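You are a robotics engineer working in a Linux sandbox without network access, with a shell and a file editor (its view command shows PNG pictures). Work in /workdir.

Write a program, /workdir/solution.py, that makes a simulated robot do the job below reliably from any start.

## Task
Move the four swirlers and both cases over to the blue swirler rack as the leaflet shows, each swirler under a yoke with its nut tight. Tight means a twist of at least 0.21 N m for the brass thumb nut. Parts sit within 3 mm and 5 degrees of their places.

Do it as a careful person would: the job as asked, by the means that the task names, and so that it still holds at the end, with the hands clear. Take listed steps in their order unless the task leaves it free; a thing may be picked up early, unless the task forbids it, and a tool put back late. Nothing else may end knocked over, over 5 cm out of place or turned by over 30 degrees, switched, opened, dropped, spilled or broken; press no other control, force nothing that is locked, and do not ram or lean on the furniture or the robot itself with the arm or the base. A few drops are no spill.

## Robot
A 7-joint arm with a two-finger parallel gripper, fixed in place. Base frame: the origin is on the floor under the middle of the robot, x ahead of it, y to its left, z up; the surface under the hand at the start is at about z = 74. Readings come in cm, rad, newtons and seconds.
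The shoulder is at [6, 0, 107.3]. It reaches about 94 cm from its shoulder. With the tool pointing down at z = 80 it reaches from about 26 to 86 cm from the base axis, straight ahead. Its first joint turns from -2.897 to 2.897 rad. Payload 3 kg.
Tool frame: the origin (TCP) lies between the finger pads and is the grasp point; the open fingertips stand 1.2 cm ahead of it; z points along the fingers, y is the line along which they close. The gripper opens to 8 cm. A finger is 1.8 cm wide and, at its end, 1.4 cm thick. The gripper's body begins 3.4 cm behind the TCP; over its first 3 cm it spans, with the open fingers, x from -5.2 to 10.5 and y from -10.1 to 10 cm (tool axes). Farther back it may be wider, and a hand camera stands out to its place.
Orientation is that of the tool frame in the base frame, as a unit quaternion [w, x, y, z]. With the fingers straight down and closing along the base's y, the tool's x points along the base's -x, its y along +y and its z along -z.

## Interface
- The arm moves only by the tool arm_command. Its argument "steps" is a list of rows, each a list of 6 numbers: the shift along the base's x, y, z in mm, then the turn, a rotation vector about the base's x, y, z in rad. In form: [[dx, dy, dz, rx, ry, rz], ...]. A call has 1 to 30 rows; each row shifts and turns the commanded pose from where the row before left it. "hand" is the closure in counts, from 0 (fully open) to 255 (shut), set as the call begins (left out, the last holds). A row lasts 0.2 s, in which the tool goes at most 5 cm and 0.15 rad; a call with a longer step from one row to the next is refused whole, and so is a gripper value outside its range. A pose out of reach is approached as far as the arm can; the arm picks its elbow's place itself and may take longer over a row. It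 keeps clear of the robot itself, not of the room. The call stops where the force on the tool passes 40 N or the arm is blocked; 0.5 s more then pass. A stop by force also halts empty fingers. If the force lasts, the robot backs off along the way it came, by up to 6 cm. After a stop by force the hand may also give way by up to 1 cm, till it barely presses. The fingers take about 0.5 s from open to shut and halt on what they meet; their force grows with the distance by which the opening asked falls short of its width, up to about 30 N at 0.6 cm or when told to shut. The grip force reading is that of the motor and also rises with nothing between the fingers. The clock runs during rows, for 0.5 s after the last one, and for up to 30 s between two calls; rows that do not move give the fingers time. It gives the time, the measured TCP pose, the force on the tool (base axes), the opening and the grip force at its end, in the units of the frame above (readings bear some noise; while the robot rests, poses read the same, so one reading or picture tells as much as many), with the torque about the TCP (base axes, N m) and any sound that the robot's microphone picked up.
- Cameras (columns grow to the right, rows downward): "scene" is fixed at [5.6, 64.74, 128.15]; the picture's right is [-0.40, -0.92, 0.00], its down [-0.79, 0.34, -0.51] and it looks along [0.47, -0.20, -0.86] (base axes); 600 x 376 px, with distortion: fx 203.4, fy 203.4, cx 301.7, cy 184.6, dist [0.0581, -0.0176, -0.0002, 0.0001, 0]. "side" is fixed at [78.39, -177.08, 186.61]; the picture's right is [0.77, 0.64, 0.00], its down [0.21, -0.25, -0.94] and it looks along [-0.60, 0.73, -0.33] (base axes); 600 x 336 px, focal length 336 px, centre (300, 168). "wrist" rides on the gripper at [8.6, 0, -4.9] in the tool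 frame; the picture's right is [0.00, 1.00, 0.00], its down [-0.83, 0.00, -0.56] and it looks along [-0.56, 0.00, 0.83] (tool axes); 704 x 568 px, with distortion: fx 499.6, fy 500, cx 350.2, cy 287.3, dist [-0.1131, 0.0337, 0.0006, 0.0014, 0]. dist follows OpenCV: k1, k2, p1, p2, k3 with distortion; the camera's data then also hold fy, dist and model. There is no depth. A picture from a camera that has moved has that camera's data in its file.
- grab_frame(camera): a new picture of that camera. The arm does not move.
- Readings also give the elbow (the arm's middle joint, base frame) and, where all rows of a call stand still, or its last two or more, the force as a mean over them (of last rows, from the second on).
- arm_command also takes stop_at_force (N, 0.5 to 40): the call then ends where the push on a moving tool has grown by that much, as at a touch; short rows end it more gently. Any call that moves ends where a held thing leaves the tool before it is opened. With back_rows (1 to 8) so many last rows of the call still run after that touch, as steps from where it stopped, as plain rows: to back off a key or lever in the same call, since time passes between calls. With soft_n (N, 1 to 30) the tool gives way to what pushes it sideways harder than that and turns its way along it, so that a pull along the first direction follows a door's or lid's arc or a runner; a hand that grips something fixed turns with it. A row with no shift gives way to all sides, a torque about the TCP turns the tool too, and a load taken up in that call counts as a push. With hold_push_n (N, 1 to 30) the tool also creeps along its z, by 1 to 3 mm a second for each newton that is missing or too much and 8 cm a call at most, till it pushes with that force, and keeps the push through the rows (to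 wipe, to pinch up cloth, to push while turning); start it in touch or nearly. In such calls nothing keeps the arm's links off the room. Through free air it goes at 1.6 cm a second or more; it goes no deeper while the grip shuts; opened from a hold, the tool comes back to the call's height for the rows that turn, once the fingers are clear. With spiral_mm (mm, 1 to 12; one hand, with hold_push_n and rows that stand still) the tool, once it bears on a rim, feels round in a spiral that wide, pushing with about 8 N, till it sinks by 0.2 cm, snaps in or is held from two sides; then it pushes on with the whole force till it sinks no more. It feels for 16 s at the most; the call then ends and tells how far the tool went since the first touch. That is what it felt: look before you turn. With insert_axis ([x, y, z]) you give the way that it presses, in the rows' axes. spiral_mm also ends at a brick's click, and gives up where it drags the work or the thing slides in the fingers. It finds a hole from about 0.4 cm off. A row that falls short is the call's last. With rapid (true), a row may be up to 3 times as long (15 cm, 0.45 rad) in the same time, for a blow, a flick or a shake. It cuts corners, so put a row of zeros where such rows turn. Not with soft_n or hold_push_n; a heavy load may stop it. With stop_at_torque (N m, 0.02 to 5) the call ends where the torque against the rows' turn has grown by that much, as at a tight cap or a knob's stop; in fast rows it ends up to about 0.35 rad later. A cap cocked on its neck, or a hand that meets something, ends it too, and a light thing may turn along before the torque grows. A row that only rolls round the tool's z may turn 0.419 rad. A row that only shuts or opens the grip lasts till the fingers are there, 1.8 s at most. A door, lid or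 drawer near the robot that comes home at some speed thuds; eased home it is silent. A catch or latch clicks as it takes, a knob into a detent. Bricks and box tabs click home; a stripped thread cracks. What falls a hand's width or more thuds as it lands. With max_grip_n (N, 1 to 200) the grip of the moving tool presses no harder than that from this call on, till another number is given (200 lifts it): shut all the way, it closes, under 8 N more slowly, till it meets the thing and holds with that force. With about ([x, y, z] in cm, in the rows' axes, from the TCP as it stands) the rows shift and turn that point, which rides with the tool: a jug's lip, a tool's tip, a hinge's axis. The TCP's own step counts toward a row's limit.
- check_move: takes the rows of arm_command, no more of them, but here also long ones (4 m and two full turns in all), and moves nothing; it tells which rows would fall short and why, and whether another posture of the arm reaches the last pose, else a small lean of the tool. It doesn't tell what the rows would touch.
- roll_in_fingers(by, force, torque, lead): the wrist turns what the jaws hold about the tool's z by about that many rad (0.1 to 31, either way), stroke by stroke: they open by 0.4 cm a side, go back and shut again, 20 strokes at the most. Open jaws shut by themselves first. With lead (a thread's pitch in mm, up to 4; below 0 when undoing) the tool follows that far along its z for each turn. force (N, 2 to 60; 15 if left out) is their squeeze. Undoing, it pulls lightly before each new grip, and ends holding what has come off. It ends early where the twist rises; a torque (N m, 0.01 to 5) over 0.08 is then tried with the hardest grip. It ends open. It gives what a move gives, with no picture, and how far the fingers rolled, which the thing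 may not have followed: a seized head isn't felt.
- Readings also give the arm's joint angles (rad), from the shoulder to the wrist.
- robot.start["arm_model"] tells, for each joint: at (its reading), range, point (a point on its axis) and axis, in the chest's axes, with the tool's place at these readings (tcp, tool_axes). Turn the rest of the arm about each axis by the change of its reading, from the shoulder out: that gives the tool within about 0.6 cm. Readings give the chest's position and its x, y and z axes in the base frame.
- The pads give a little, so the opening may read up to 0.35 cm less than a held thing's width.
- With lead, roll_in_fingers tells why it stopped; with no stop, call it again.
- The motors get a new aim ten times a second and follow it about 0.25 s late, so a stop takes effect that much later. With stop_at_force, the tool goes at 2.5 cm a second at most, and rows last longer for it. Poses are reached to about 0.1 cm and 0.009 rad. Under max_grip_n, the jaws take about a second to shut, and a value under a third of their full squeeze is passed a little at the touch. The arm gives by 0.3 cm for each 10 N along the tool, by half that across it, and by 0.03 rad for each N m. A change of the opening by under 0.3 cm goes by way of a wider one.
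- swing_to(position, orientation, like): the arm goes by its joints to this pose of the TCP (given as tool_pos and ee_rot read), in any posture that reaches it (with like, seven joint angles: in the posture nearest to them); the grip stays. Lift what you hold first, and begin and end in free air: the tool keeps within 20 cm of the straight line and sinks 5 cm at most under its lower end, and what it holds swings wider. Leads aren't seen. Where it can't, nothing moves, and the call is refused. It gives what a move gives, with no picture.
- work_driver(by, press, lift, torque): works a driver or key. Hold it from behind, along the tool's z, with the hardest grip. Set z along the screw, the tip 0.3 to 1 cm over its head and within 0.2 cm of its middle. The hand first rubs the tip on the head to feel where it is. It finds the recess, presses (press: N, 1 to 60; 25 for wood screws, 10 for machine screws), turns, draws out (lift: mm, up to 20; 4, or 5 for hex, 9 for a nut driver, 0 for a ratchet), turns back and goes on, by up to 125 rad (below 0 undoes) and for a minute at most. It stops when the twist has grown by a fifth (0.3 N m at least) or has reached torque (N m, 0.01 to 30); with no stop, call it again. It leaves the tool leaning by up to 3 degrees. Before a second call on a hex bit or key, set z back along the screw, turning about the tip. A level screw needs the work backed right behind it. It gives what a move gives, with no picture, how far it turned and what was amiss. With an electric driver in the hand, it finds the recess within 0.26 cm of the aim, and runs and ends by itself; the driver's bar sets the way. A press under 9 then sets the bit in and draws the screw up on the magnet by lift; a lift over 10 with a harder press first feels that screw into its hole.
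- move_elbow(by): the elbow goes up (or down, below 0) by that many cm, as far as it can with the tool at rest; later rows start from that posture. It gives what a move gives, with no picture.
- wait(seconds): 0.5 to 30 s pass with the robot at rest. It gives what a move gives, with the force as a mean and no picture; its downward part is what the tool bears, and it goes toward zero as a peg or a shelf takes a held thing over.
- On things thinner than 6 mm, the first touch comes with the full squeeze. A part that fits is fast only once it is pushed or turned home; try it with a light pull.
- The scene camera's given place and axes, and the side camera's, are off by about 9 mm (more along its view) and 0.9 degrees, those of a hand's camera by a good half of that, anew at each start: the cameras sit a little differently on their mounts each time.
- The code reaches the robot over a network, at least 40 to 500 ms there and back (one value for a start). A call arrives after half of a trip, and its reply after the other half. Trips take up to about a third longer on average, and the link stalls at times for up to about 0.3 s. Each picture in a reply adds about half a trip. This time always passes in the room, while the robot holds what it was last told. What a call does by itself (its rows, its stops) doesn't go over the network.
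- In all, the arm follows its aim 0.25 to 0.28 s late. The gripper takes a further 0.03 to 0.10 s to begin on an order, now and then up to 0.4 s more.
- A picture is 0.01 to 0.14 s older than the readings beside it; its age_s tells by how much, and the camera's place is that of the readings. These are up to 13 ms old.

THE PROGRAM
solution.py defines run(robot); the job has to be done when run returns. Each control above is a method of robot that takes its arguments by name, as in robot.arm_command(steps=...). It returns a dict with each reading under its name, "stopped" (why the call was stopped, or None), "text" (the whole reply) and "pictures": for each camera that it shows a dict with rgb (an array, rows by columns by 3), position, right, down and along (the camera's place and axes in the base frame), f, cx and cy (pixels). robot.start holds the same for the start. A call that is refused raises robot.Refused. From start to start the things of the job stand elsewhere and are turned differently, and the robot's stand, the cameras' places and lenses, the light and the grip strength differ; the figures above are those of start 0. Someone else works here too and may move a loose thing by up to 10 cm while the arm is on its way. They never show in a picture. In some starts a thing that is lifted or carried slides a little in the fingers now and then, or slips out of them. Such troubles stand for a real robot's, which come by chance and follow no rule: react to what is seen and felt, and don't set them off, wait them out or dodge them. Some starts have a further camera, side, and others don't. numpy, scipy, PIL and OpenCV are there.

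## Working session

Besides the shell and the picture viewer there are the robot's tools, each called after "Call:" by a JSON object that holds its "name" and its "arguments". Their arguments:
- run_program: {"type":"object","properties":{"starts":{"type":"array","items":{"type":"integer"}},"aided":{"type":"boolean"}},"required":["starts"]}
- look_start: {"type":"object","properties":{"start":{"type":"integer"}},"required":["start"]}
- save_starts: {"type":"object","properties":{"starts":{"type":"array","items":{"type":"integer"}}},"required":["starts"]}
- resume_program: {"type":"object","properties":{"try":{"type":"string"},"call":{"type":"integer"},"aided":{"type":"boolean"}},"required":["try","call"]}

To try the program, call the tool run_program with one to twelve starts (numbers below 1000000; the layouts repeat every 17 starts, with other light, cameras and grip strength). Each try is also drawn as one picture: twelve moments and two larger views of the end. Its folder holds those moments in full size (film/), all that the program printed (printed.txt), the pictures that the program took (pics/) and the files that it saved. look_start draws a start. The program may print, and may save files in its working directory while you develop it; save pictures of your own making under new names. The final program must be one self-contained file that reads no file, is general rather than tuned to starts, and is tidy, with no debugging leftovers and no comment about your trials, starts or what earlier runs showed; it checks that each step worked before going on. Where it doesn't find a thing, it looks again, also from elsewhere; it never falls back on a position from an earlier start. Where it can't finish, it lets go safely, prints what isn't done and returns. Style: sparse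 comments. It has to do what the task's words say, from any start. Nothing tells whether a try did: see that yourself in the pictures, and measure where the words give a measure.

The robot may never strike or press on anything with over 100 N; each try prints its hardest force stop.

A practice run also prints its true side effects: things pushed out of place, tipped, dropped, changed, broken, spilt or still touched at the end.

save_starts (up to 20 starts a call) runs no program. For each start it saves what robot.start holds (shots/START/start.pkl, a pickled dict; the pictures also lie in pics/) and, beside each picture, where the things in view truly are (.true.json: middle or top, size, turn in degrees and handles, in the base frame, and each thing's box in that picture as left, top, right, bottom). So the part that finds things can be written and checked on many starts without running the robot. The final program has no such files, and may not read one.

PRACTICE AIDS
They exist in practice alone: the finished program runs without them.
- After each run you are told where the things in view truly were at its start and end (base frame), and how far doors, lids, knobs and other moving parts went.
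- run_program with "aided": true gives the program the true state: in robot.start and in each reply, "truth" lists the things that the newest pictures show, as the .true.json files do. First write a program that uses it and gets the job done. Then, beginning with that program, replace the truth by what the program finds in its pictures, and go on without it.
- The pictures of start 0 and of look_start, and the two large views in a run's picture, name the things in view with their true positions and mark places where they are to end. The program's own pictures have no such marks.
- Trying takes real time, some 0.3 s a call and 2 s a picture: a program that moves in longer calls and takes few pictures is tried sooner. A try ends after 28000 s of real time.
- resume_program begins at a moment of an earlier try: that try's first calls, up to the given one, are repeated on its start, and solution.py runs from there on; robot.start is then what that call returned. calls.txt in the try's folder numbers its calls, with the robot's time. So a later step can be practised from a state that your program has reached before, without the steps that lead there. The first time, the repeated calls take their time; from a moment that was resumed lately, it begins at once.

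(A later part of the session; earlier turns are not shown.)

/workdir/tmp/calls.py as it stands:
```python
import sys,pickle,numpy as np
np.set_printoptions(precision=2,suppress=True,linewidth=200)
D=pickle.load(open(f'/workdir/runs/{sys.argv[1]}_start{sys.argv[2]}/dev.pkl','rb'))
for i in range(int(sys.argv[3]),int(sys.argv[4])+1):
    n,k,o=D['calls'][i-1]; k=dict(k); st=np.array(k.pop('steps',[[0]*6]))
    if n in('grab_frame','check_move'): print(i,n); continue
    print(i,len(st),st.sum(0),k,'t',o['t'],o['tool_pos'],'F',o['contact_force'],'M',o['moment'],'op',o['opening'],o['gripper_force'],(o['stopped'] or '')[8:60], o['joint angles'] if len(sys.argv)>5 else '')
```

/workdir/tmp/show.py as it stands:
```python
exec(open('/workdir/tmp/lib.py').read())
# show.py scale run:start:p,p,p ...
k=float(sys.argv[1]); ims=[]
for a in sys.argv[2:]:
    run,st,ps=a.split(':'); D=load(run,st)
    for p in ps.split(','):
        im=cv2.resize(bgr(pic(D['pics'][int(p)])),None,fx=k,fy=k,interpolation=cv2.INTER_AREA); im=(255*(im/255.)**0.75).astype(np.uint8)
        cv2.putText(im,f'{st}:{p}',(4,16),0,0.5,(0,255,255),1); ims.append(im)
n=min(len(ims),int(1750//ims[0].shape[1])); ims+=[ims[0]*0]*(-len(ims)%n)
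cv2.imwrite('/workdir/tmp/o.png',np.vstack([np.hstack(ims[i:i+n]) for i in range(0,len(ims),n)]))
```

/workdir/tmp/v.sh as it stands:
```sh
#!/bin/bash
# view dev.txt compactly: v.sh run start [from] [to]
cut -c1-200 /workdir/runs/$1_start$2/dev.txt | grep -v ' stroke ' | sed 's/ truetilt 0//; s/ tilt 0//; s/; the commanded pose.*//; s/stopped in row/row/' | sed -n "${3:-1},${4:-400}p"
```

Call:
{"name": "run_program", "arguments": {"starts": [5,8,9,10,12,13,14,15], "aided": true}}

```text
start 5: the program ran to its end; ended at 597 s after 312 calls; force stops 0; side effects: none; picture: runs/017_start5/film.png
truly, at the start (base frame, cm): small swirler middle [19.5, 78.2, 77.1], turned -107.0 degrees; neck yoke middle [0.1, 58.0, 74.5], turned -164.0 degrees; small swirler middle [5.1, 70.4, 77.1], turned -14.0 degrees; neck yoke middle [21.1, 39.1, 74.5], turned 52.0 degrees; small swirler middle [9.9, 63.8, 77.1], turned -115.0 degrees; neck yoke middle [28.6, 27.2, 74.5], turned 88.0 degrees; small swirler middle [15.2, 69.4, 77.1], turned -139.0 degrees; neck yoke middle [37.8, 16.7, 74.5], turned -132.0 degrees; pin case middle [51.0, 19.7, 75.9], turned -41.0 degrees; target case middle [54.3, 29.8, 75.9], turned -56.0 degrees; brass thumb nut middle [69.6, 26.5, 74.8], turned -55.0 degrees; brass thumb nut middle [58.5, 17.7, 74.8], turned -126.0 degrees; brass thumb nut middle [65.7, 41.1, 74.8], turned -108.0 degrees; brass thumb nut middle [39.6, 22.3, 74.8], turned 131.0 degrees; leaflet middle [45.9, 59.7, 91.3], turned -45.0 degrees; blue swirler rack middle [31.8, 45.7, 77.4], turned -45.0 degrees
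truly, at the end (base frame, cm): small swirler middle [24.6, 52.9, 78.6], turned 178.0 degrees; neck yoke middle [29.4, 48.1, 79.0], turned 136.0 degrees; small swirler middle [29.4, 48.1, 78.6], turned -36.0 degrees; neck yoke middle [24.7, 52.9, 79.0], turned -45.0 degrees; small swirler middle [39.0, 38.5, 78.6], turned -161.0 degrees; neck yoke middle [39.0, 38.5, 79.0], turned 135.0 degrees; small swirler middle [34.2, 43.3, 78.6], turned -150.0 degrees; neck yoke middle [34.1, 43.3, 79.0], turned -45.0 degrees; pin case middle [51.0, 19.7, 75.9], turned -41.0 degrees; target case middle [54.3, 29.8, 75.9], turned -56.0 degrees; brass thumb nut middle [37.9, 46.9, 81.0], turned -31.0 degrees; brass thumb nut middle [42.7, 42.1, 81.0], turned -81.0 degrees; brass thumb nut middle [24.8, 48.9, 76.9], turned 174.0 degrees; brass thumb nut middle [50.9, 38.7, 74.8], turned 118.0 degrees; blue swirler rack middle [31.8, 45.7, 77.4], turned -45.0 degrees; leaflet middle [45.9, 59.7, 91.3], turned -45.0 degrees
      ~~~~~~~~~~~~^^^^^^^
  File "solution.py", line 1449, in advance
    return self.make_room(part)
           ~~~~~~~~~~~~~~^^^^^^
  File "solution.py", line 1406, in make_room
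    raise Trouble(f"the {part.kind} is out of the hand's reach")
<run_path>.Trouble: the nut is out of the hand's reach

start 8: the program ran to its end; ended at 920 s after 388 calls; force stops 0; side effects: none; picture: runs/017_start8/film.png
truly, at the start (base frame, cm): small swirler middle [19.0, 70.8, 77.1], turned -81.0 degrees; neck yoke middle [10.1, 45.8, 74.5], turned -136.0 degrees; small swirler middle [8.1, 75.4, 77.1], turned -7.0 degrees; neck yoke middle [17.3, 49.2, 74.5], turned 60.0 degrees; small swirler middle [5.3, 65.0, 77.1], turned -159.0 degrees; neck yoke middle [28.8, 37.4, 74.5], turned -115.0 degrees; small swirler middle [24.8, 82.5, 77.1], turned -106.0 degrees; neck yoke middle [39.7, 24.3, 74.5], turned 36.0 degrees; pin case middle [57.2, 21.0, 75.9], turned -32.0 degrees; target case middle [64.5, 31.8, 75.9], turned -65.0 degrees; brass thumb nut middle [71.3, 40.3, 74.8], turned 163.0 degrees; brass thumb nut middle [56.7, 33.7, 74.8], turned 143.0 degrees; brass thumb nut middle [47.8, 25.7, 74.8], turned -10.0 degrees; brass thumb nut middle [50.0, 12.8, 74.8], turned 101.0 degrees; blue swirler rack middle [35.4, 49.2, 77.4], turned -45.0 degrees
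truly, at the end (base frame, cm): small swirler middle [42.5, 42.0, 78.6], turned -103.0 degrees; neck yoke middle [10.1, 45.8, 74.5], turned -136.0 degrees; small swirler middle [37.7, 46.8, 78.6], turned -53.0 degrees; neck yoke middle [17.3, 49.2, 74.5], turned 60.0 degrees; small swirler middle [29.0, 37.3, 76.4], turned 102.0 degrees; neck yoke middle [25.8, 35.1, 74.5], turned -95.0 degrees; neck yoke middle [39.7, 24.3, 74.5], turned 36.0 degrees; pin case middle [57.2, 21.0, 75.9], turned -32.0 degrees; target case middle [64.5, 31.8, 75.9], turned -65.0 degrees; brass thumb nut middle [71.3, 40.3, 74.8], turned 163.0 degrees; pen pot middle [14.0, 101.7, 78.9], turned -45.0 degrees; leaflet middle [49.4, 63.3, 91.3], turned -45.0 degrees; blue swirler rack middle [35.4, 49.2, 77.4], turned -45.0 degrees; steel thumb nut middle [-15.7, 92.5, 74.8], turned -45.0 degrees
^^^^^
  File "solution.py", line 1445, in advance
    part, cost, grip, end = self.choose(goals)
                            ~~~~~~~~~~~^^^^^^^
  File "solution.py", line 1425, in choose
    raise Trouble(f"no further {' or '.join(goals)} was found")
<run_path>.Trouble: no further swirler was found

start 9: the program ran to its end; ended at 831 s after 385 calls; force stops 0; side effects: none; picture: runs/017_start9/film.png
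truly, at the start (base frame, cm): small swirler middle [15.7, 74.5, 77.1], turned 58.0 degrees; neck yoke middle [5.0, 58.3, 74.5], turned 29.0 degrees; small swirler middle [4.1, 74.7, 77.1], turned 92.0 degrees; neck yoke middle [18.5, 48.2, 74.5], turned 49.0 degrees; small swirler middle [26.1, 80.6, 77.1], turned -23.0 degrees; neck yoke middle [30.9, 34.3, 74.5], turned -132.0 degrees; small swirler middle [11.4, 67.1, 77.1], turned 41.0 degrees; neck yoke middle [42.2, 19.5, 74.5], turned 40.0 degrees; pin case middle [61.1, 24.2, 75.9], turned -162.0 degrees; target case middle [74.2, 41.7, 75.9], turned 103.0 degrees; brass thumb nut middle [50.6, 12.2, 74.8], turned -4.0 degrees; brass thumb nut middle [50.8, 25.6, 74.8], turned -40.0 degrees; brass thumb nut middle [57.3, 34.6, 74.8], turned 101.0 degrees; brass thumb nut middle [54.7, 18.0, 74.8], turned 31.0 degrees; grey t-shirt middle [69.9, -1.8, 75.1], its own corners (two of the hem, then the upper outer ends) [[84.2, -14.0, 74.2], [94.5, 10.8, 74.2], [70.2, 18.3, 74.1], [60.6, -23.0, 74.1]], the middle of its top edge [48.9, -1.7, 74.9], 45% lying open
truly, at the end (base frame, cm): small swirler middle [32.9, 51.6, 78.6], turned 35.0 degrees; neck yoke middle [33.0, 51.6, 79.0], turned 135.0 degrees; small swirler middle [37.8, 46.8, 78.6], turned 52.0 degrees; neck yoke middle [37.8, 46.8, 79.0], turned 135.0 degrees; neck yoke middle [28.1, 56.4, 79.0], turned 135.0 degrees; small swirler middle [42.6, 41.9, 78.6], turned -19.0 degrees; neck yoke middle [42.6, 41.9, 79.0], turned -45.0 degrees; pin case middle [61.1, 24.2, 75.9], turned -162.0 degrees; target case middle [74.2, 41.7, 75.9], turned 103.0 degrees; brass thumb nut middle [46.2, 45.6, 81.0], turned 19.0 degrees; brass thumb nut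 middle [24.8, 35.2, 74.8], turned -79.0 degrees; brass thumb nut middle [36.6, 55.3, 81.0], turned 123.0 degrees; brass thumb nut middle [41.4, 50.5, 81.0], turned 75.0 degrees; blue swirler rack middle [35.3, 49.2, 77.4], turned -45.0 degrees; leaflet middle [49.5, 63.8, 91.3], turned -45.0 degrees
      ~~~~~~~~~~~~^^^^^^^
  File "solution.py", line 1449, in advance
    return self.make_room(part)
           ~~~~~~~~~~~~~~^^^^^^
  File "solution.py", line 1406, in make_room
    raise Trouble(f"the {part.kind} is out of the hand's reach")
<run_path>.Trouble: the nut is out of the hand's reach

start 10: the program ran to its end; ended at 429 s after 266 calls; force stops 0; side effects: sr yoke3 is still touched; picture: runs/017_start10/film.png
truly, at the start (base frame, cm): small swirler middle [12.2, 49.8, 77.1], turned -54.0 degrees; neck yoke middle [6.6, 43.3, 74.5], turned 29.0 degrees; small swirler middle [16.0, 57.2, 77.1], turned 76.0 degrees; neck yoke middle [16.3, 32.4, 74.5], turned 64.0 degrees; small swirler middle [20.1, 65.7, 77.1], turned -166.0 degrees; neck yoke middle [28.1, 22.5, 74.5], turned -157.0 degrees; small swirler middle [6.7, 61.9, 77.1], turned -66.0 degrees; neck yoke middle [41.1, 9.9, 74.5], turned 42.0 degrees; pin case middle [56.1, 6.5, 75.9], turned -40.0 degrees; target case middle [63.1, 12.8, 75.9], turned -100.0 degrees; brass thumb nut middle [47.8, 11.5, 74.8], turned -41.0 degrees; brass thumb nut middle [54.3, 17.7, 74.8], turned -16.0 degrees; brass thumb nut middle [71.5, 32.4, 74.8], turned 71.0 degrees; brass thumb nut middle [64.7, 26.4, 74.8], turned 165.0 degrees; blue swirler rack middle [35.4, 35.1, 77.4], turned -45.0 degrees; leaflet middle [49.4, 49.1, 91.3], turned -45.0 degrees
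truly, at the end (base frame, cm): small swirler middle [42.6, 27.8, 78.6], turned -100.0 degrees; neck yoke middle [29.6, 33.5, 78.5], turned -32.0 degrees; small swirler middle [37.8, 32.6, 78.6], turned 32.0 degrees; neck yoke middle [37.7, 32.6, 79.0], turned -45.0 degrees; small swirler middle [28.1, 42.3, 78.6], turned 171.0 degrees; neck yoke middle [42.6, 27.8, 79.0], turned 135.0 degrees; small swirler middle [32.9, 37.5, 78.6], turned -111.0 degrees; neck yoke middle [12.8, 54.9, 74.5], turned 173.0 degrees; pin case middle [56.1, 6.5, 75.9], turned -40.0 degrees; target case middle [63.1, 12.8, 75.9], turned -100.0 degrees; brass thumb nut middle [47.8, 11.5, 74.8], turned -41.0 degrees; brass thumb nut middle [54.3, 17.7, 74.8], turned -16.0 degrees; brass thumb nut middle [71.5, 32.4, 74.8], turned 71.0 degrees; brass thumb nut middle [64.7, 26.4, 74.8], turned 165.0 degrees; blue swirler rack middle [35.4, 35.1, 77.4], turned -45.0 degrees; pen pot middle [14.0, 87.5, 78.9], turned -45.0 degrees
^^^^^^^^^^^^^^^^^^^^^^^^^^^^^
  File "solution.py", line 1350, in put
    self.go(over(max(depth + 0.9, 1.3)))
    ~~~~~~~^^^^^^^^^^^^^^^^^^^^^^^^^^^^^
  File "solution.py", line 1228, in go
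    raise Trouble("there is no clear way for the arm")
<run_path>.Trouble: there is no clear way for the arm

start 12: the program ran to its end; ended at 1174 s after 575 calls; force stops 1, the hardest at 40 N; side effects: none; picture: runs/017_start12/film.png
truly, at the start (base frame, cm): small swirler middle [31.4, 77.6, 77.1], turned 107.0 degrees; neck yoke middle [7.5, 53.0, 74.5], turned -123.0 degrees; small swirler middle [17.9, 79.8, 77.1], turned 103.0 degrees; neck yoke middle [22.2, 39.3, 74.5], turned 41.0 degrees; small swirler middle [20.9, 68.5, 77.1], turned -51.0 degrees; neck yoke middle [30.3, 25.1, 74.5], turned 37.0 degrees; small swirler middle [1.6, 66.1, 77.1], turned -136.0 degrees; neck yoke middle [43.0, 15.8, 74.5], turned 43.0 degrees; pin case middle [54.8, 14.0, 75.9], turned -137.0 degrees; target case middle [65.5, 23.7, 75.9], turned 13.0 degrees; brass thumb nut middle [53.2, 23.2, 74.8], turned -44.0 degrees; brass thumb nut middle [35.7, 15.3, 74.8], turned 60.0 degrees; brass thumb nut middle [72.4, 29.4, 74.8], turned 117.0 degrees; brass thumb nut middle [62.4, 16.5, 74.8], turned -128.0 degrees
truly, at the end (base frame, cm): 
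      ~~~~~~~~~~~~^^^^^^^
  File "solution.py", line 1449, in advance
    return self.make_room(part)
           ~~~~~~~~~~~~~~^^^^^^
  File "solution.py", line 1406, in make_room
    raise Trouble(f"the {part.kind} is out of the hand's reach")
<run_path>.Trouble: the nut is out of the hand's reach

start 13: the program ran to its end; ended at 356 s after 230 calls; force stops 0; side effects: sr yoke3 is still touched; picture: runs/017_start13/film.png
truly, at the start (base frame, cm): small swirler middle [59.0, 37.2, 77.1], turned 100.0 degrees; neck yoke middle [49.4, 33.6, 74.5], turned 9.0 degrees; small swirler middle [56.3, 46.8, 77.1], turned 41.0 degrees; neck yoke middle [50.4, 16.9, 74.5], turned -3.0 degrees; small swirler middle [67.7, 36.8, 77.1], turned -115.0 degrees; neck yoke middle [49.2, 2.6, 74.5], turned 4.0 degrees; small swirler middle [80.4, 42.3, 77.1], turned 108.0 degrees; neck yoke middle [48.7, -12.3, 74.5], turned -7.0 degrees; pin case middle [58.0, -25.4, 75.9], turned 5.0 degrees; target case middle [69.6, -16.7, 75.9], turned 133.0 degrees; brass thumb nut middle [62.4, -17.3, 74.8], turned -90.0 degrees; brass thumb nut middle [65.8, -25.1, 74.8], turned 121.0 degrees; brass thumb nut middle [78.0, -14.9, 74.8], turned -25.0 degrees; brass thumb nut middle [47.7, -26.5, 74.8], turned 112.0 degrees; grey t-shirt middle [53.1, -50.7, 75.1], its own corners (two of the hem, then the upper outer ends) [[54.7, -69.5, 74.2], [79.5, -59.1, 74.2], [67.6, -36.7, 74.1], [31.6, -59.1, 74.1]], the middle of its top edge [38.4, -35.8, 74.9], 45% lying open
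truly, at the end (base frame, cm): small swirler middle [64.8, -0.4, 78.6], turned 63.0 degrees; neck yoke middle [49.4, 33.6, 74.5], turned 9.0 degrees; small swirler middle [64.8, 6.4, 78.6], turned -4.0 degrees; neck yoke middle [50.4, 16.9, 74.5], turned -3.0 degrees; small swirler middle [64.8, 13.2, 78.6], turned -133.0 degrees; neck yoke middle [59.6, 0.1, 78.5], turned 78.0 degrees; small swirler middle [64.8, 20.0, 78.6], turned 98.0 degrees; neck yoke middle [49.9, -15.1, 74.5], turned 71.0 degrees; pin case middle [58.0, -25.4, 75.9], turned 5.0 degrees; target case middle [69.6, -16.7, 75.9], turned 133.0 degrees; brass thumb nut middle [62.4, -17.3, 74.8], turned -90.0 degrees; brass thumb nut middle [65.8, -25.1, 74.8], turned 121.0 degrees; blue swirler rack middle [64.8, 9.8, 77.4], turned -90.0 degrees; grey t-shirt middle [53.1, -50.7, 75.1], its own corners (two of the hem, then the upper outer ends) [[54.7, -69.5, 74.2], [79.5, -59.1, 74.2], [67.6, -36.7, 74.1], [31.6, -59.1, 74.1]], the middle of its top edge [38.4, -35.8, 74.9], 45% lying open; leaflet middle [84.7, 9.8, 91.3], turned -90.0 degrees
^^^^^^^^^^^^^^^^^^^^^^^^^^^^^
  File "solution.py", line 1350, in put
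    self.go(over(max(depth + 0.9, 1.3)))
    ~~~~~~~^^^^^^^^^^^^^^^^^^^^^^^^^^^^^
  File "solution.py", line 1228, in go
    raise Trouble("there is no clear way for the arm")
<run_path>.Trouble: there is no clear way for the arm

start 14: the program ran to its end; ended at 522 s after 325 calls; force stops 0; side effects: none; picture: runs/017_start14/film.png
truly, at the start (base frame, cm): small swirler middle [33.5, 50.5, 77.1], turned 5.0 degrees; neck yoke middle [32.2, 37.2, 74.5], turned 145.0 degrees; small swirler middle [52.8, 38.9, 77.1], turned 110.0 degrees; neck yoke middle [34.7, 16.8, 74.5], turned 130.0 degrees; small swirler middle [64.9, 39.5, 77.1], turned -73.0 degrees; neck yoke middle [35.1, 3.0, 74.5], turned -169.0 degrees; small swirler middle [66.0, 49.6, 77.1], turned -124.0 degrees; neck yoke middle [38.4, -14.3, 74.5], turned -10.0 degrees; pin case middle [44.9, -25.6, 75.9], turned -80.0 degrees; target case middle [66.8, -15.8, 75.9], turned 90.0 degrees; brass thumb nut middle [57.4, -17.0, 74.8], turned 96.0 degrees; brass thumb nut middle [66.6, -22.0, 74.8], turned 159.0 degrees; brass thumb nut middle [30.6, -20.0, 74.8], turned 111.0 degrees; brass thumb nut middle [35.4, -29.2, 74.8], turned -136.0 degrees; blue swirler rack middle [49.8, 9.8, 77.4], turned -90.0 degrees; leaflet middle [69.7, 9.8, 91.3], turned -90.0 degrees
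truly, at the end (base frame, cm): small swirler middle [49.7, -0.4, 78.6], turned -64.0 degrees; neck yoke middle [49.7, 20.0, 79.0], turned 90.0 degrees; small swirler middle [49.8, 6.4, 78.6], turned 81.0 degrees; neck yoke middle [49.7, 6.5, 79.0], turned 90.0 degrees; small swirler middle [49.8, 13.2, 78.6], turned -15.0 degrees; neck yoke middle [49.7, -0.4, 79.0], turned -90.0 degrees; small swirler middle [49.7, 20.0, 78.6], turned -173.0 degrees; neck yoke middle [49.7, 13.2, 79.0], turned 90.0 degrees; pin case middle [44.9, -25.6, 75.9], turned -80.0 degrees; target case middle [66.8, -15.8, 75.9], turned 90.0 degrees; brass thumb nut middle [55.0, 6.4, 81.0], turned 94.0 degrees; brass thumb nut middle [55.0, 13.2, 81.0], turned -132.0 degrees; brass thumb nut middle [55.0, -0.4, 81.0], turned 155.0 degrees; brass thumb nut middle [46.6, 10.1, 76.6], turned 114.0 degrees; leaflet middle [69.7, 9.8, 91.3], turned -90.0 degrees; blue swirler rack middle [49.8, 9.8, 77.4], turned -90.0 degrees
      ~~~~~~~~~~~~^^^^^^^
  File "solution.py", line 1449, in advance
    return self.make_room(part)
           ~~~~~~~~~~~~~~^^^^^^
  File "solution.py", line 1406, in make_room
    raise Trouble(f"the {part.kind} is out of the hand's reach")
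<run_path>.Trouble: the nut is out of the hand's reach

start 15: the program ran to its end; ended at 988 s after 487 calls; force stops 0; side effects: none; picture: runs/017_start15/film.png
truly, at the start (base frame, cm): neck yoke middle [34.0, 35.0, 74.5], turned 14.0 degrees; small swirler middle [43.1, 39.2, 77.1], turned 14.0 degrees; neck yoke middle [34.9, 19.6, 74.5], turned -35.0 degrees; small swirler middle [50.9, 35.9, 77.1], turned 92.0 degrees; neck yoke middle [36.5, -0.1, 74.5], turned -1.0 degrees; small swirler middle [55.1, 43.0, 77.1], turned -20.0 degrees; neck yoke middle [34.7, -18.4, 74.5], turned -8.0 degrees; pin case middle [44.0, -26.7, 75.9], turned -88.0 degrees; target case middle [56.9, -22.0, 75.9], turned -107.0 degrees; brass thumb nut middle [72.7, -23.8, 74.8], turned -71.0 degrees; brass thumb nut middle [42.4, -16.6, 74.8], turned 157.0 degrees; brass thumb nut middle [57.8, -14.8, 74.8], turned -111.0 degrees; brass thumb nut middle [31.2, 3.4, 74.8], turned -7.0 degrees; blue swirler rack middle [49.8, 9.8, 77.4], turned -90.0 degrees; leaflet middle [69.9, 8.5, 91.3], turned -90.0 degrees
truly, at the end (base frame, cm): small swirler middle [49.8, 19.9, 78.6], turned 76.0 degrees; neck yoke middle [49.8, 20.0, 79.0], turned -90.0 degrees; small swirler middle [49.8, -0.4, 78.6], turned -32.0 degrees; neck yoke middle [49.7, 13.2, 79.0], turned -90.0 degrees; small swirler middle [49.8, 6.4, 78.6], turned 46.0 degrees; neck yoke middle [49.7, -0.4, 79.0], turned -91.0 degrees; small swirler middle [49.8, 13.2, 78.6], turned -43.0 degrees; neck yoke middle [49.7, 6.4, 79.0], turned 90.0 degrees; pin case middle [34.8, 46.7, 75.9], turned -32.0 degrees; target case middle [43.8, 39.9, 75.9], turned -44.0 degrees; brass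 thumb nut middle [50.4, -21.8, 74.8], turned -26.0 degrees; brass thumb nut middle [55.0, 6.4, 81.0], turned -162.0 degrees; brass thumb nut middle [55.0, 13.2, 81.0], turned -41.0 degrees; brass thumb nut middle [55.0, -0.4, 81.0], turned -10.0 degrees; blue swirler rack middle [49.8, 9.8, 77.4], turned -90.0 degrees; pen pot middle [71.8, 62.0, 78.9], turned -90.0 degrees
      ~~~~~~~~~~~~^^^^^^^
  File "solution.py", line 1449, in advance
    return self.make_room(part)
           ~~~~~~~~~~~~~~^^^^^^
  File "solution.py", line 1406, in make_room
    raise Trouble(f"the {part.kind} is out of the hand's reach")
<run_path>.Trouble: the nut is out of the hand's reach
```

```bash
cd /workdir; for s in 5 8 9 10 12 13 14 15; do echo "== $s"; tmp/v.sh 017 $s 1 3000 | grep -E 'DROP|locate|TROUBLE|draw |NOTE|plan ([1-9]|inf)' | grep -v 'sank and\|slipped' | awk '{k=$4 $5 $6 $7; if(k!=p)print; p=k}' | sed 's/ \[0\.[0-9]* 0\.[0-9]* 0\.[0-9]* 0\.[0-9 .]*\]//' | cut -c1-150 | head -24; done
```

```text
== 5
94s c51 p19 DROP swirler [-13.82 0.00 7.23]
107s c60 p22 locate 3 0.85 | swirler [-14.39 0.28 5.66] tilt 7 err [0.10 0.03 0.01] truetilt 7
153s c86 p30 DROP swirler [-8.36 -0.00 6.77]
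166s c95 p33 locate 3 0.88 | swirler [-8.56 0.11 5.80] err [0.11 -0.04 0.05]
212s c121 p41 DROP swirler [-17.57 -0.00 7.11]
226s c130 p44 locate 3 0.74 | swirler [-17.26 -0.03 5.10] tilt 14 err [0.05 0.04 0.05] truetilt 15
338s c191 p62 DROP yoke [-3.40 -4.61 9.49]
351s c200 p65 locate 3 0.77 | yoke [-3.16 -5.28 4.47] tilt 47 err [0.11 0.02 0.12] truetilt 47 dyaw -8.5
351s c202 p65 plan 1.36 [47.77 1.15 79.16 0.24 -0.14 -0.70] 3.80 | yoke [-3.16 -5.28 4.47] tilt 47
397s c221 p70 plan 2.73 [41.89 1.20 75.88 1.57 -0.07 0.20] 3.80 | yoke [-2.98 -12.23 0.50]
448s c246 p78 DROP nut [18.66 5.20 8.60]
463s c255 p81 locate 3 0.87 | nut [18.43 8.50 0.81] tilt 180 err [0.05 -0.04 0.07] truetilt 180
514s c281 p89 DROP nut [3.40 5.20 9.30]
529s c290 p92 locate 3 0.91 | nut [3.40 5.23 7.05] err [0.05 0.02 0.11]
536s c293 p93 plan 2.47 [72.37 0.60 75.99 -1.89 0.07 0.60] 2.80 | nut [27.18 20.67 0.80]
581s c303 p96 DROP nut [-3.40 -4.10 11.48]
597s c312 p99 locate 3 0.67 | nut [-7.26 -2.59 2.89] tilt 85 err [0.12 0.04 0.05] truetilt 90
597s c312 p99 plan inf None None | nut [-7.26 -2.59 2.89] tilt 85
597s c312 p99 TROUBLE the nut is out of the hand's reach
597s c312 p99 plan inf None None | nut [-7.26 -2.59 2.89] tilt 85
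597s c312 p99 TROUBLE the nut is out of the hand's reach
597s c312 p99 plan inf None None | nut [-7.26 -2.59 2.89] tilt 85
597s c312 p99 TROUBLE the nut is out of the hand's reach
597s c312 p99 plan inf None None | nut [-7.26 -2.59 2.89] tilt 85
== 8
62s c33 p14 DROP swirler [2.33 -6.89 11.48]
75s c42 p17 locate 3 0.22 | swirler [0.73 -20.19 1.27] tilt 103 err [-7.38 -2.95 -1.13] truetilt 90
81s c44 p18 locate 4 0.71 | swirler [3.95 -12.94 2.41] tilt 90 err [0.06 -0.07 0.00] truetilt 90
157s c84 p28 plan 1.90 [84.47 1.35 79.16 -1.12 0.15 -0.50] 2.60 | swirler [-31.01 16.06 3.08]
190s c101 p33 plan 1.98 [42.39 1.05 76.61 2.28 -0.08 0.80] 2.60 | swirler [4.01 -12.93 2.41] tilt 90
206s c108 p35 TROUBLE the fingers missed the swirler
218s c114 p38 locate 3 0.18 | swirler [0.15 -25.45 2.99] tilt 89 err [-11.50 -6.23 0.59] truetilt 90
225s c116 p39 locate 4 0.15 | swirler [-0.19 -25.53 4.72] tilt 81 err [-11.80 -6.08 2.32] truetilt 90
230s c118 p40 locate 5 0.14 | swirler [1.48 -24.66 2.08] tilt 89 err [-10.01 -6.62 -0.33] truetilt 90
237s c120 p41 locate 6 0.15 | swirler [2.03 -24.32 2.34] tilt 93 err [-9.39 -6.78 -0.07] truetilt 90
246s c122 p42 locate 7 0.14 | swirler [1.87 -24.52 3.29] tilt 20 err [-9.64 -6.80 0.89] truetilt 90
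279s c138 p50 locate 3 0.21 | swirler [-39.66 20.03 10.12] tilt 101 err [-11.38 39.76 5.52]
285s c140 p51 locate 4 0.21 | swirler [-41.37 20.00 9.30] tilt 119 err [-12.61 40.95 4.69]
290s c142 p52 locate 5 0.17 | swirler [-40.01 18.66 11.42] tilt 27 err [-12.60 39.04 6.81]
298s c144 p53 locate 6 0.15 | swirler [-39.39 18.89 10.37] tilt 99 err [-11.99 38.76 5.76]
305s c146 p54 locate 7 0.16 | swirler [-39.81 26.57 5.51] tilt 61 err [-6.86 44.49 0.91]
347s c166 p64 locate 3 0.36 | swirler [-39.00 19.76 10.55] tilt 124 err [-11.08 39.09 5.94]
353s c168 p65 locate 4 0.34 | swirler [-38.56 20.25 12.06] tilt 38 err [-10.41 39.13 7.45]
360s c170 p66 locate 5 0.31 | swirler [-39.67 20.49 11.87] tilt 38 err [-11.03 40.08 7.27]
368s c172 p67 locate 6 0.23 | swirler [-37.40 27.54 4.94] tilt 106 err [-4.44 43.46 0.34]
375s c174 p68 locate 7 0.22 | swirler [-37.21 27.69 4.82] tilt 107 err [-4.20 43.43 0.22]
393s c180 p71 locate 3 0.35 | swirler [52.26 -7.31 5.38] tilt 105 err [24.63 -35.03 0.78]
399s c182 p72 locate 4 0.35 | swirler [48.88 -13.94 4.63] tilt 137 err [17.55 -37.32 0.02]
405s c184 p73 locate 5 0.26 | swirler [52.01 -11.00 5.11] tilt 128 err [21.85 -37.45 0.51]
== 9
65s c33 p14 DROP swirler [-1.23 0.00 7.08]
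79s c42 p17 locate 3 0.88 | swirler [-1.11 -0.10 5.79] err [0.04 0.04 0.00]
125s c68 p25 DROP swirler [-13.82 0.00 7.60]
139s c77 p28 locate 3 0.83 | swirler [-14.59 -0.25 5.64] tilt 7 err [0.00 -0.06 0.05] truetilt 7
200s c112 p38 plan 1.28 [83.00 1.33 79.18 -1.07 0.00 -0.50] 2.60 | swirler [-28.72 15.65 3.08]
249s c137 p46 DROP yoke [10.20 -7.32 9.72]
263s c146 p49 locate 3 0.83 | yoke [7.54 -9.03 2.63] tilt 11 err [0.03 -0.00 0.04] truetilt 169 dyaw 0.3
318s c174 p57 DROP yoke [3.40 -4.61 9.49]
333s c183 p60 locate 3 0.78 | yoke [3.33 -5.30 4.48] tilt 42 err [0.09 -0.01 -0.01] truetilt 42 dyaw 0.1
401s c213 p68 DROP yoke [-3.40 -7.32 9.72]
415s c222 p71 locate 3 0.85 | yoke [-0.59 -7.61 2.65] tilt 22 err [-0.01 -0.05 -0.04] truetilt 158 dyaw -1.2
454s c241 p76 plan 1.87 [42.33 0.95 75.71 2.02 -0.00 0.60] 3.80 | yoke [7.38 -13.69 0.50]
476s c249 p79 DROP yoke [-10.20 -4.61 9.49]
490s c258 p82 locate 3 0.81 | yoke [-9.90 -5.20 4.50] tilt 43 err [0.01 0.02 0.01] truetilt 43 dyaw -3.6
572s c301 p95 DROP nut [3.40 -8.04 9.28]
586s c310 p98 locate 3 0.91 | nut [3.10 -15.32 0.80] tilt 178 err [0.02 -0.04 0.02] truetilt 180
672s c336 p106 NOTE row 12: the held thing left the tool
683s c342 p109 locate 3 0.93 | nut [24.69 -3.33 0.80] err [0.02 0.03 0.02]
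732s c359 p114 plan inf None None | nut [3.13 -15.32 0.80] tilt 178
732s c360 p114 draw 0.01 [41.93 0.94 76.84 0.11 -0.00 -0.00] [-3.70 -1.53 0.00]
784s c375 p120 locate 3 0.88 | nut [2.66 -16.78 0.82] tilt 178 err [0.07 -0.03 0.04] truetilt 180
784s c375 p120 plan inf None None | nut [2.66 -16.78 0.82] tilt 178
784s c376 p120 draw 0.01 [40.58 0.95 76.87 0.09 -0.00 -0.00] [-1.85 -0.77 0.00]
830s c385 p123 plan inf None None | nut [2.34 -17.70 0.82] tilt 178
== 10
54s c33 p14 DROP swirler [-10.50 0.00 7.56]
66s c42 p17 locate 3 0.81 | swirler [-10.22 0.00 4.59] err [0.09 0.04 0.01]
182s c119 p40 DROP yoke [10.20 -1.90 9.26]
194s c128 p43 locate 3 0.84 | yoke [10.15 -2.37 7.71] tilt 21 err [0.02 0.04 0.04] truetilt 21 dyaw -0.1
246s c156 p51 DROP yoke [3.40 -4.61 9.49]
258s c165 p54 locate 3 0.80 | yoke [3.58 -5.34 4.56] tilt 42 err [0.07 -0.00 0.09] truetilt 42 dyaw -1.9
273s c173 p57 TROUBLE there is no clear way for the arm
337s c205 p65 DROP yoke [-3.40 -4.61 9.49]
348s c214 p68 locate 3 0.77 | yoke [-2.94 -5.21 4.55] tilt 47 err [0.05 -0.00 0.07] truetilt 47 dyaw -7.7
364s c224 p71 TROUBLE there is no clear way for the arm
== 12
108s c64 p23 TROUBLE the swirler is not where it was
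118s c70 p26 locate 3 0.89 | swirler [-35.39 6.48 3.08] err [0.08 -0.02 0.00]
133s c79 p29 DROP swirler [-14.19 0.00 7.10]
145s c88 p32 locate 3 0.83 | swirler [-16.66 -0.18 5.19] tilt 17 err [0.14 -0.06 0.11] truetilt 17
173s c106 p37 plan 2.71 [81.67 1.26 79.10 1.88 -0.00 0.90] 2.60 | swirler [-27.90 22.33 3.08]
226s c131 p45 DROP yoke [10.20 -7.32 9.72]
238s c140 p48 locate 3 0.89 | yoke [15.79 -9.08 1.86] tilt 13 err [0.08 0.02 0.08] truetilt 13 dyaw -0.5
291s c168 p56 DROP yoke [15.80 -8.99 2.47]
304s c177 p59 locate 3 0.87 | yoke [15.82 -9.11 1.81] tilt 14 err [0.08 -0.02 0.02] truetilt 13 dyaw -0.8
353s c204 p67 DROP yoke [-3.40 -4.61 9.49]
365s c213 p70 locate 3 0.78 | yoke [-3.37 -5.28 4.55] tilt 42 err [0.12 0.04 0.07] truetilt 42 dyaw -0.0
402s c232 p75 plan 4.59 [45.18 1.28 75.71 1.00 -0.00 0.60] 2 | yoke [-7.27 -11.35 0.50]
402s c233 p75 draw 0.01 [41.16 1.25 76.22 0.06 -0.00 -0.00] [-2.83 -2.83 0.00]
439s c251 p81 DROP yoke [-10.20 -7.32 9.72]
449s c260 p84 locate 3 0.88 | yoke [-7.64 -8.74 2.36] tilt 19 err [0.12 -0.01 0.08] truetilt 161 dyaw -1.0
449s c268 p84 plan inf None None | yoke [-7.64 -8.74 2.36] tilt 19
449s c269 p84 draw 0.00 [43.73 1.30 79.32 0.01 -0.00 -0.00] [-2.83 -2.83 0.00]
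470s c284 p87 plan inf None None | yoke [-7.70 -8.71 2.36] tilt 19
470s c285 p87 draw 0.00 [43.72 1.30 79.32 0.01 -0.00 -0.00] [-2.83 -2.83 0.00]
487s c300 p90 plan inf None None | yoke [-7.63 -8.73 2.36] tilt 19
487s c301 p90 draw 0.00 [43.71 1.30 79.32 0.01 -0.00 -0.00] [-2.83 -2.83 0.00]
519s c323 p95 TROUBLE the fingers missed the yoke
528s c329 p98 locate 3 0.79 | yoke [-7.56 -8.87 2.33] tilt 19 err [0.06 0.06 0.05] truetilt 161 dyaw -0.6
538s c334 p98 NOTE row 19: the force on the tool passed its limit at 40 N (the readings are from after the stop)
== 13
56s c33 p14 DROP swirler [10.20 -2.08 13.24]
68s c42 p17 locate 3 0.80 | swirler [10.42 1.57 4.81] tilt 67 err [-0.01 0.07 0.03] truetilt 67
112s c68 p25 DROP swirler [3.40 -2.08 10.20]
124s c77 p28 locate 3 0.80 | swirler [3.27 1.53 4.89] tilt 65 err [-0.04 0.08 0.02] truetilt 65
167s c104 p36 DROP swirler [-5.44 0.00 6.60]
178s c113 p39 locate 3 0.87 | swirler [-5.35 -0.16 5.75] err [-0.00 0.05 -0.02]
201s c131 p44 plan 1.27 [85.37 0.52 79.15 -0.78 0.00 -0.70] 2.60 | swirler [-32.38 15.55 3.08]
215s c139 p47 DROP swirler [-14.84 -0.00 6.88]
228s c148 p50 locate 3 0.85 | swirler [-16.34 0.03 5.19] tilt 21 err [-0.03 0.01 0.01] truetilt 21
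268s c174 p58 DROP yoke [10.20 -4.61 9.49]
280s c183 p61 locate 3 0.74 | yoke [9.75 -5.15 4.50] tilt 47 err [0.02 0.05 0.02] truetilt 47 dyaw 7.7
294s c191 p64 TROUBLE there is no clear way for the arm
== 14
75s c46 p17 TROUBLE the swirler is not where it was
84s c52 p20 locate 3 0.86 | swirler [-24.16 -1.24 3.08] err [-0.11 0.00 0.01]
124s c78 p28 DROP swirler [-17.11 0.00 7.27]
136s c87 p31 locate 3 0.83 | swirler [-17.55 -0.01 5.03] tilt 13 err [-0.13 -0.01 0.05] truetilt 13
176s c113 p39 DROP swirler [-17.57 0.00 7.11]
188s c122 p42 locate 3 0.70 | swirler [-17.12 -0.33 5.05] tilt 14 err [-0.15 0.04 -0.02] truetilt 14
310s c201 p65 DROP yoke [-10.20 -1.90 9.26]
322s c210 p68 locate 3 0.81 | yoke [-9.78 -2.38 7.65] tilt 22 err [-0.08 0.01 -0.02] truetilt 22 dyaw -0.3
390s c253 p81 DROP nut [3.40 -4.25 11.40]
403s c262 p84 locate 3 0.41 | nut [-0.57 -2.92 3.16] tilt 131 err [0.20 0.29 0.58] truetilt 24
410s c264 p85 locate 4 0.86 | nut [-0.30 -3.19 2.60] tilt 24 err [-0.05 0.06 0.03] truetilt 24
475s c292 p93 DROP nut [-3.40 -2.44 11.13]
486s c301 p96 locate 3 0.82 | nut [-3.19 -2.42 6.78] tilt 51 err [-0.04 0.03 0.10] truetilt 50
522s c325 p101 plan inf None None | nut [-0.28 -3.15 2.60] tilt 24
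522s c325 p101 TROUBLE the nut is out of the hand's reach
522s c325 p101 plan inf None None | nut [-0.28 -3.15 2.60] tilt 24
522s c325 p101 TROUBLE the nut is out of the hand's reach
522s c325 p101 plan inf None None | nut [-0.28 -3.15 2.60] tilt 24
522s c325 p101 TROUBLE the nut is out of the hand's reach
522s c325 p101 plan inf None None | nut [-0.28 -3.15 2.60] tilt 24
522s c325 p101 TROUBLE the nut is out of the hand's reach
== 15
91s c51 p19 DROP swirler [-13.82 -0.00 7.23]
104s c60 p22 locate 3 0.80 | swirler [-14.53 -0.37 5.66] tilt 7 err [0.04 -0.02 0.06] truetilt 7
238s c137 p45 DROP yoke [3.40 -1.90 9.26]
251s c146 p48 locate 3 0.84 | yoke [3.23 -2.28 7.71] tilt 21 err [0.03 0.01 0.02] truetilt 21 dyaw 0.4
300s c173 p56 DROP yoke [-3.40 -7.32 9.72]
316s c182 p59 locate 3 0.88 | yoke [-7.93 -9.33 2.27] tilt 17 err [0.02 0.07 -0.03] truetilt 17 dyaw 0.5
331s c191 p61 TROUBLE the fingers missed the yoke
343s c197 p64 locate 3 0.91 | yoke [-7.92 -9.29 2.26] tilt 17 err [0.02 0.07 -0.04] truetilt 17 dyaw 0.6
394s c225 p73 DROP yoke [-10.20 -7.32 9.72]
407s c234 p76 locate 3 0.89 | yoke [-9.00 -8.48 2.45] tilt 19 err [0.04 0.05 0.05] truetilt 19 dyaw -0.7
481s c277 p89 NOTE row 20: the held thing left the tool
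492s c283 p92 locate 3 0.89 | nut [15.52 -9.46 0.80] err [-0.03 0.05 0.00]
540s c309 p100 NOTE row 15: the held thing left the tool
551s c315 p103 locate 3 0.49 | nut [24.42 -3.63 0.92] tilt 42 err [0.08 0.22 0.13]
557s c317 p104 locate 4 0.93 | nut [24.58 -3.67 0.80] err [0.04 0.07 0.00]
607s c343 p112 DROP nut [21.86 5.20 9.80]
621s c352 p115 locate 3 0.80 | nut [24.27 5.39 1.42] tilt 89 err [0.03 0.06 0.02] truetilt 90
621s c352 p115 plan inf None None | nut [24.27 5.39 1.42] tilt 89
621s c353 p115 draw 0.01 [50.40 -0.38 77.98 -0.15 0.00 -0.00] [-4.00 0.00 0.00]
646s c362 p118 plan inf None None | nut [24.06 1.58 1.42] tilt 89
646s c363 p118 draw 0.01 [46.79 -0.40 77.98 -0.12 0.00 -0.00] [-4.00 0.00 0.00]
655s c365 p119 TROUBLE the nut is not where it was
655s c365 p119 plan inf None None | nut [24.09 2.40 1.42] tilt 89
655s c366 p119 draw 0.01 [47.56 -0.40 77.98 -0.13 0.00 -0.00] [-4.00 0.00 0.00]
```

```bash
cd /workdir; tmp/v.sh 017 8 1 3000 | grep -A5 'c101 p33 plan'; python3 tmp/calls.py 017 8 102 108; tmp/v.sh 017 12 1 3000 | grep -A16 '487s c301'; tmp/v.sh 017 15 1 3000 | grep -B5 'c191 p61'; python3 tmp/calls.py 017 15 187 191;  python3 tmp/show.py 0.5 017:8:34,35,36 017:12:94,95 017:15:59,60,61 017:10:56,57
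```

```text
190s c101 p33 plan 1.98 [42.39 1.05 76.61 2.28 -0.08 0.80] 2.60 | swirler [4.01 -12.93 2.41] tilt 90
197s c103 p34 spot 0.86 0.02 | swirler [3.95 -12.91 2.41] tilt 90 err [0.07 -0.07 0.00] truetilt 90
199s c105 p35 spot 0.92 0.02 | swirler [3.96 -12.92 2.41] tilt 90 err [0.08 -0.06 0.00] truetilt 90
204s c106 p35 closed 3.92 0.10 [-0.10 -0.20 0.70]
206s c108 p35 TROUBLE the fingers missed the swirler
218s c114 p38 locate 3 0.18 [0.18 0.14 0.14 0.13 0.13 0.12 0.11] | swirler [0.15 -25.45 2.99] tilt 89 err [-11.50 -6.23 0.59] truetilt 90
102 21 [ -59.6  -148.72  -54.96   -0.5    -0.33    2.54] {'hand': 131} t 197.2 [27.08, 36.79, 82.78] F [-0.6, 0.0, -0.9] M [-0.02, -0.04, -0.01] op 3.92 0.0  
103 grab_frame
104 3 [  0.12  -0.07 -20.     0.     0.     0.  ] {'hand': 131} t 199.2 [27.08, 36.83, 80.77] F [0.1, -0.5, -0.3] M [0.03, 0.0, -0.02] op 3.92 0.1  
105 grab_frame
106 15 [  0.09   0.12 -42.98   0.     0.    -0.  ] {'stop_at_force': 6} t 203.8 [27.13, 36.83, 76.63] F [-0.1, -0.2, 0.7] M [-0.03, -0.01, 0.01] op 3.92 0.1 in row 15: the force on the tool changed by as much  
107 1 [0. 0. 0. 0. 0. 0.] {'hand': 131} t 204.7 [27.06, 36.89, 76.63] F [0.3, -0.7, 0.8] M [-0.04, 0.04, -0.02] op 3.93 0.0  
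108 3 [-0.09 -0.12 42.84  0.    0.    0.  ] {} t 206.1 [27.11, 36.88, 80.87] F [-0.2, 0.2, -0.1] M [-0.01, -0.03, 0.02] op 3.92 0.0  
487s c301 p90 draw 0.00 [43.71 1.30 79.32 0.01 -0.00 -0.00] [-2.83 -2.83 0.00]
496s c303 p91 spot 0.86 0.05 | yoke [-7.63 -8.73 2.36] tilt 19 err [0.09 -0.03 0.08] truetilt 161 dyaw -1.2
498s c305 p92 spot 0.89 0.03 | yoke [-7.71 -8.79 2.36] tilt 19 err [0.12 -0.03 0.08] truetilt 161 dyaw -1.2
505s c308 p93 spot 0.87 0.03 | yoke [-7.71 -8.81 2.36] tilt 19 err [0.10 -0.05 0.08] truetilt 161 dyaw -1.3
505s c316 p93 plan 0.82 [44.81 1.16 77.24 2.56 -0.07 0.20] 3.80 | yoke [-7.71 -8.81 2.36] tilt 19
512s c318 p94 spot 0.89 0.06 | yoke [-7.68 -8.81 2.36] tilt 19 err [0.12 -0.06 0.08] truetilt 161 dyaw -0.9
514s c320 p95 spot 0.87 0.12 | yoke [-7.74 -8.77 2.36] tilt 19 err [0.11 0.00 0.08] truetilt 161 dyaw -0.5
516s c321 p95 closed 5.10 0.10 [0.40 0.00 3.00]
519s c323 p95 TROUBLE the fingers missed the yoke
528s c329 p98 locate 3 0.79 [0.79 0.78 0.78 0.78 0.35 0.26 0.17] | yoke [-7.56 -8.87 2.33] tilt 19 err [0.06 0.06 0.05] truetilt 161 dyaw -0.6
528s c333 p98 plan 0.61 [44.67 1.16 77.20 2.28 -0.18 0.30] 3.80 | yoke [-7.56 -8.87 2.33] tilt 19
538s c334 p98 NOTE row 19: the force on the tool passed its limit at 40 N (the readings are from after the stop)
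538s c334 p98 TROUBLE row 19: the force on the tool passed its limit at 40 N (the readings are from after the stop)
538s c335 p98 plan 0.44 [44.68 1.16 77.20 -0.56 0.08 -0.30] 3.80 | yoke [-7.56 -8.87 2.33] tilt 19
543s c337 p99 spot 0.71 0.45 | yoke [-7.76 -8.73 2.33] tilt 19 err [0.02 -0.00 0.15] truetilt 163 dyaw -0.7
545s c339 p100 spot 0.65 0.04 | yoke [-7.72 -8.73 2.33] tilt 19 err [0.04 -0.02 0.15] truetilt 163 dyaw -0.9
550s c341 p100 closed 3.70 31.90 [0.20 0.60 1.50]
316s c182 p59 locate 3 0.88 [0.88 0.88 0.88 0.88 0.48 0.36 0.32] | yoke [-7.93 -9.33 2.27] tilt 17 err [0.02 0.07 -0.03] truetilt 17 dyaw 0.5
316s c183 p59 plan 0.30 [38.59 0.48 77.14 -0.40 -0.02 -0.30] 3.80 | yoke [-7.93 -9.33 2.27] tilt 17
323s c185 p60 spot 0.90 0.03 | yoke [-7.93 -9.27 2.27] tilt 17 err [0.04 0.09 -0.03] truetilt 17 dyaw 0.6
325s c187 p61 spot 0.91 0.01 | yoke [-7.93 -9.27 2.27] tilt 17 err [0.04 0.09 -0.03] truetilt 17 dyaw 0.5
328s c189 p61 closed 0.00 16.40 [-0.60 0.00 0.70]
331s c191 p61 TROUBLE the fingers missed the yoke
187 grab_frame
188 12 [ -0.03  -0.02 -35.02   0.     0.    -0.  ] {'stop_at_force': 6} t 327.2 [40.43, 17.9, 79.45] F [1.1, 0.4, 0.5] M [0.0, 0.04, 0.05] op 5.1 0.1  
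189 1 [0. 0. 0. 0. 0. 0.] {'hand': 255} t 328.5 [40.43, 17.91, 79.46] F [-0.6, 0.0, 0.7] M [0.04, 0.0, 0.0] op 0.0 16.4  
190 1 [0. 0. 0. 0. 0. 0.] {'hand': 92} t 329.9 [40.43, 17.91, 79.46] F [-0.3, 0.2, 0.4] M [0.01, -0.02, -0.03] op 5.17 0.0  
191 3 [-1.19 -0.9  16.51  0.    0.    0.  ] {} t 331.2 [40.27, 17.81, 81.14] F [0.0, -0.3, -0.1] M [0.05, -0.01, 0.01] op 5.17 0.0  
```

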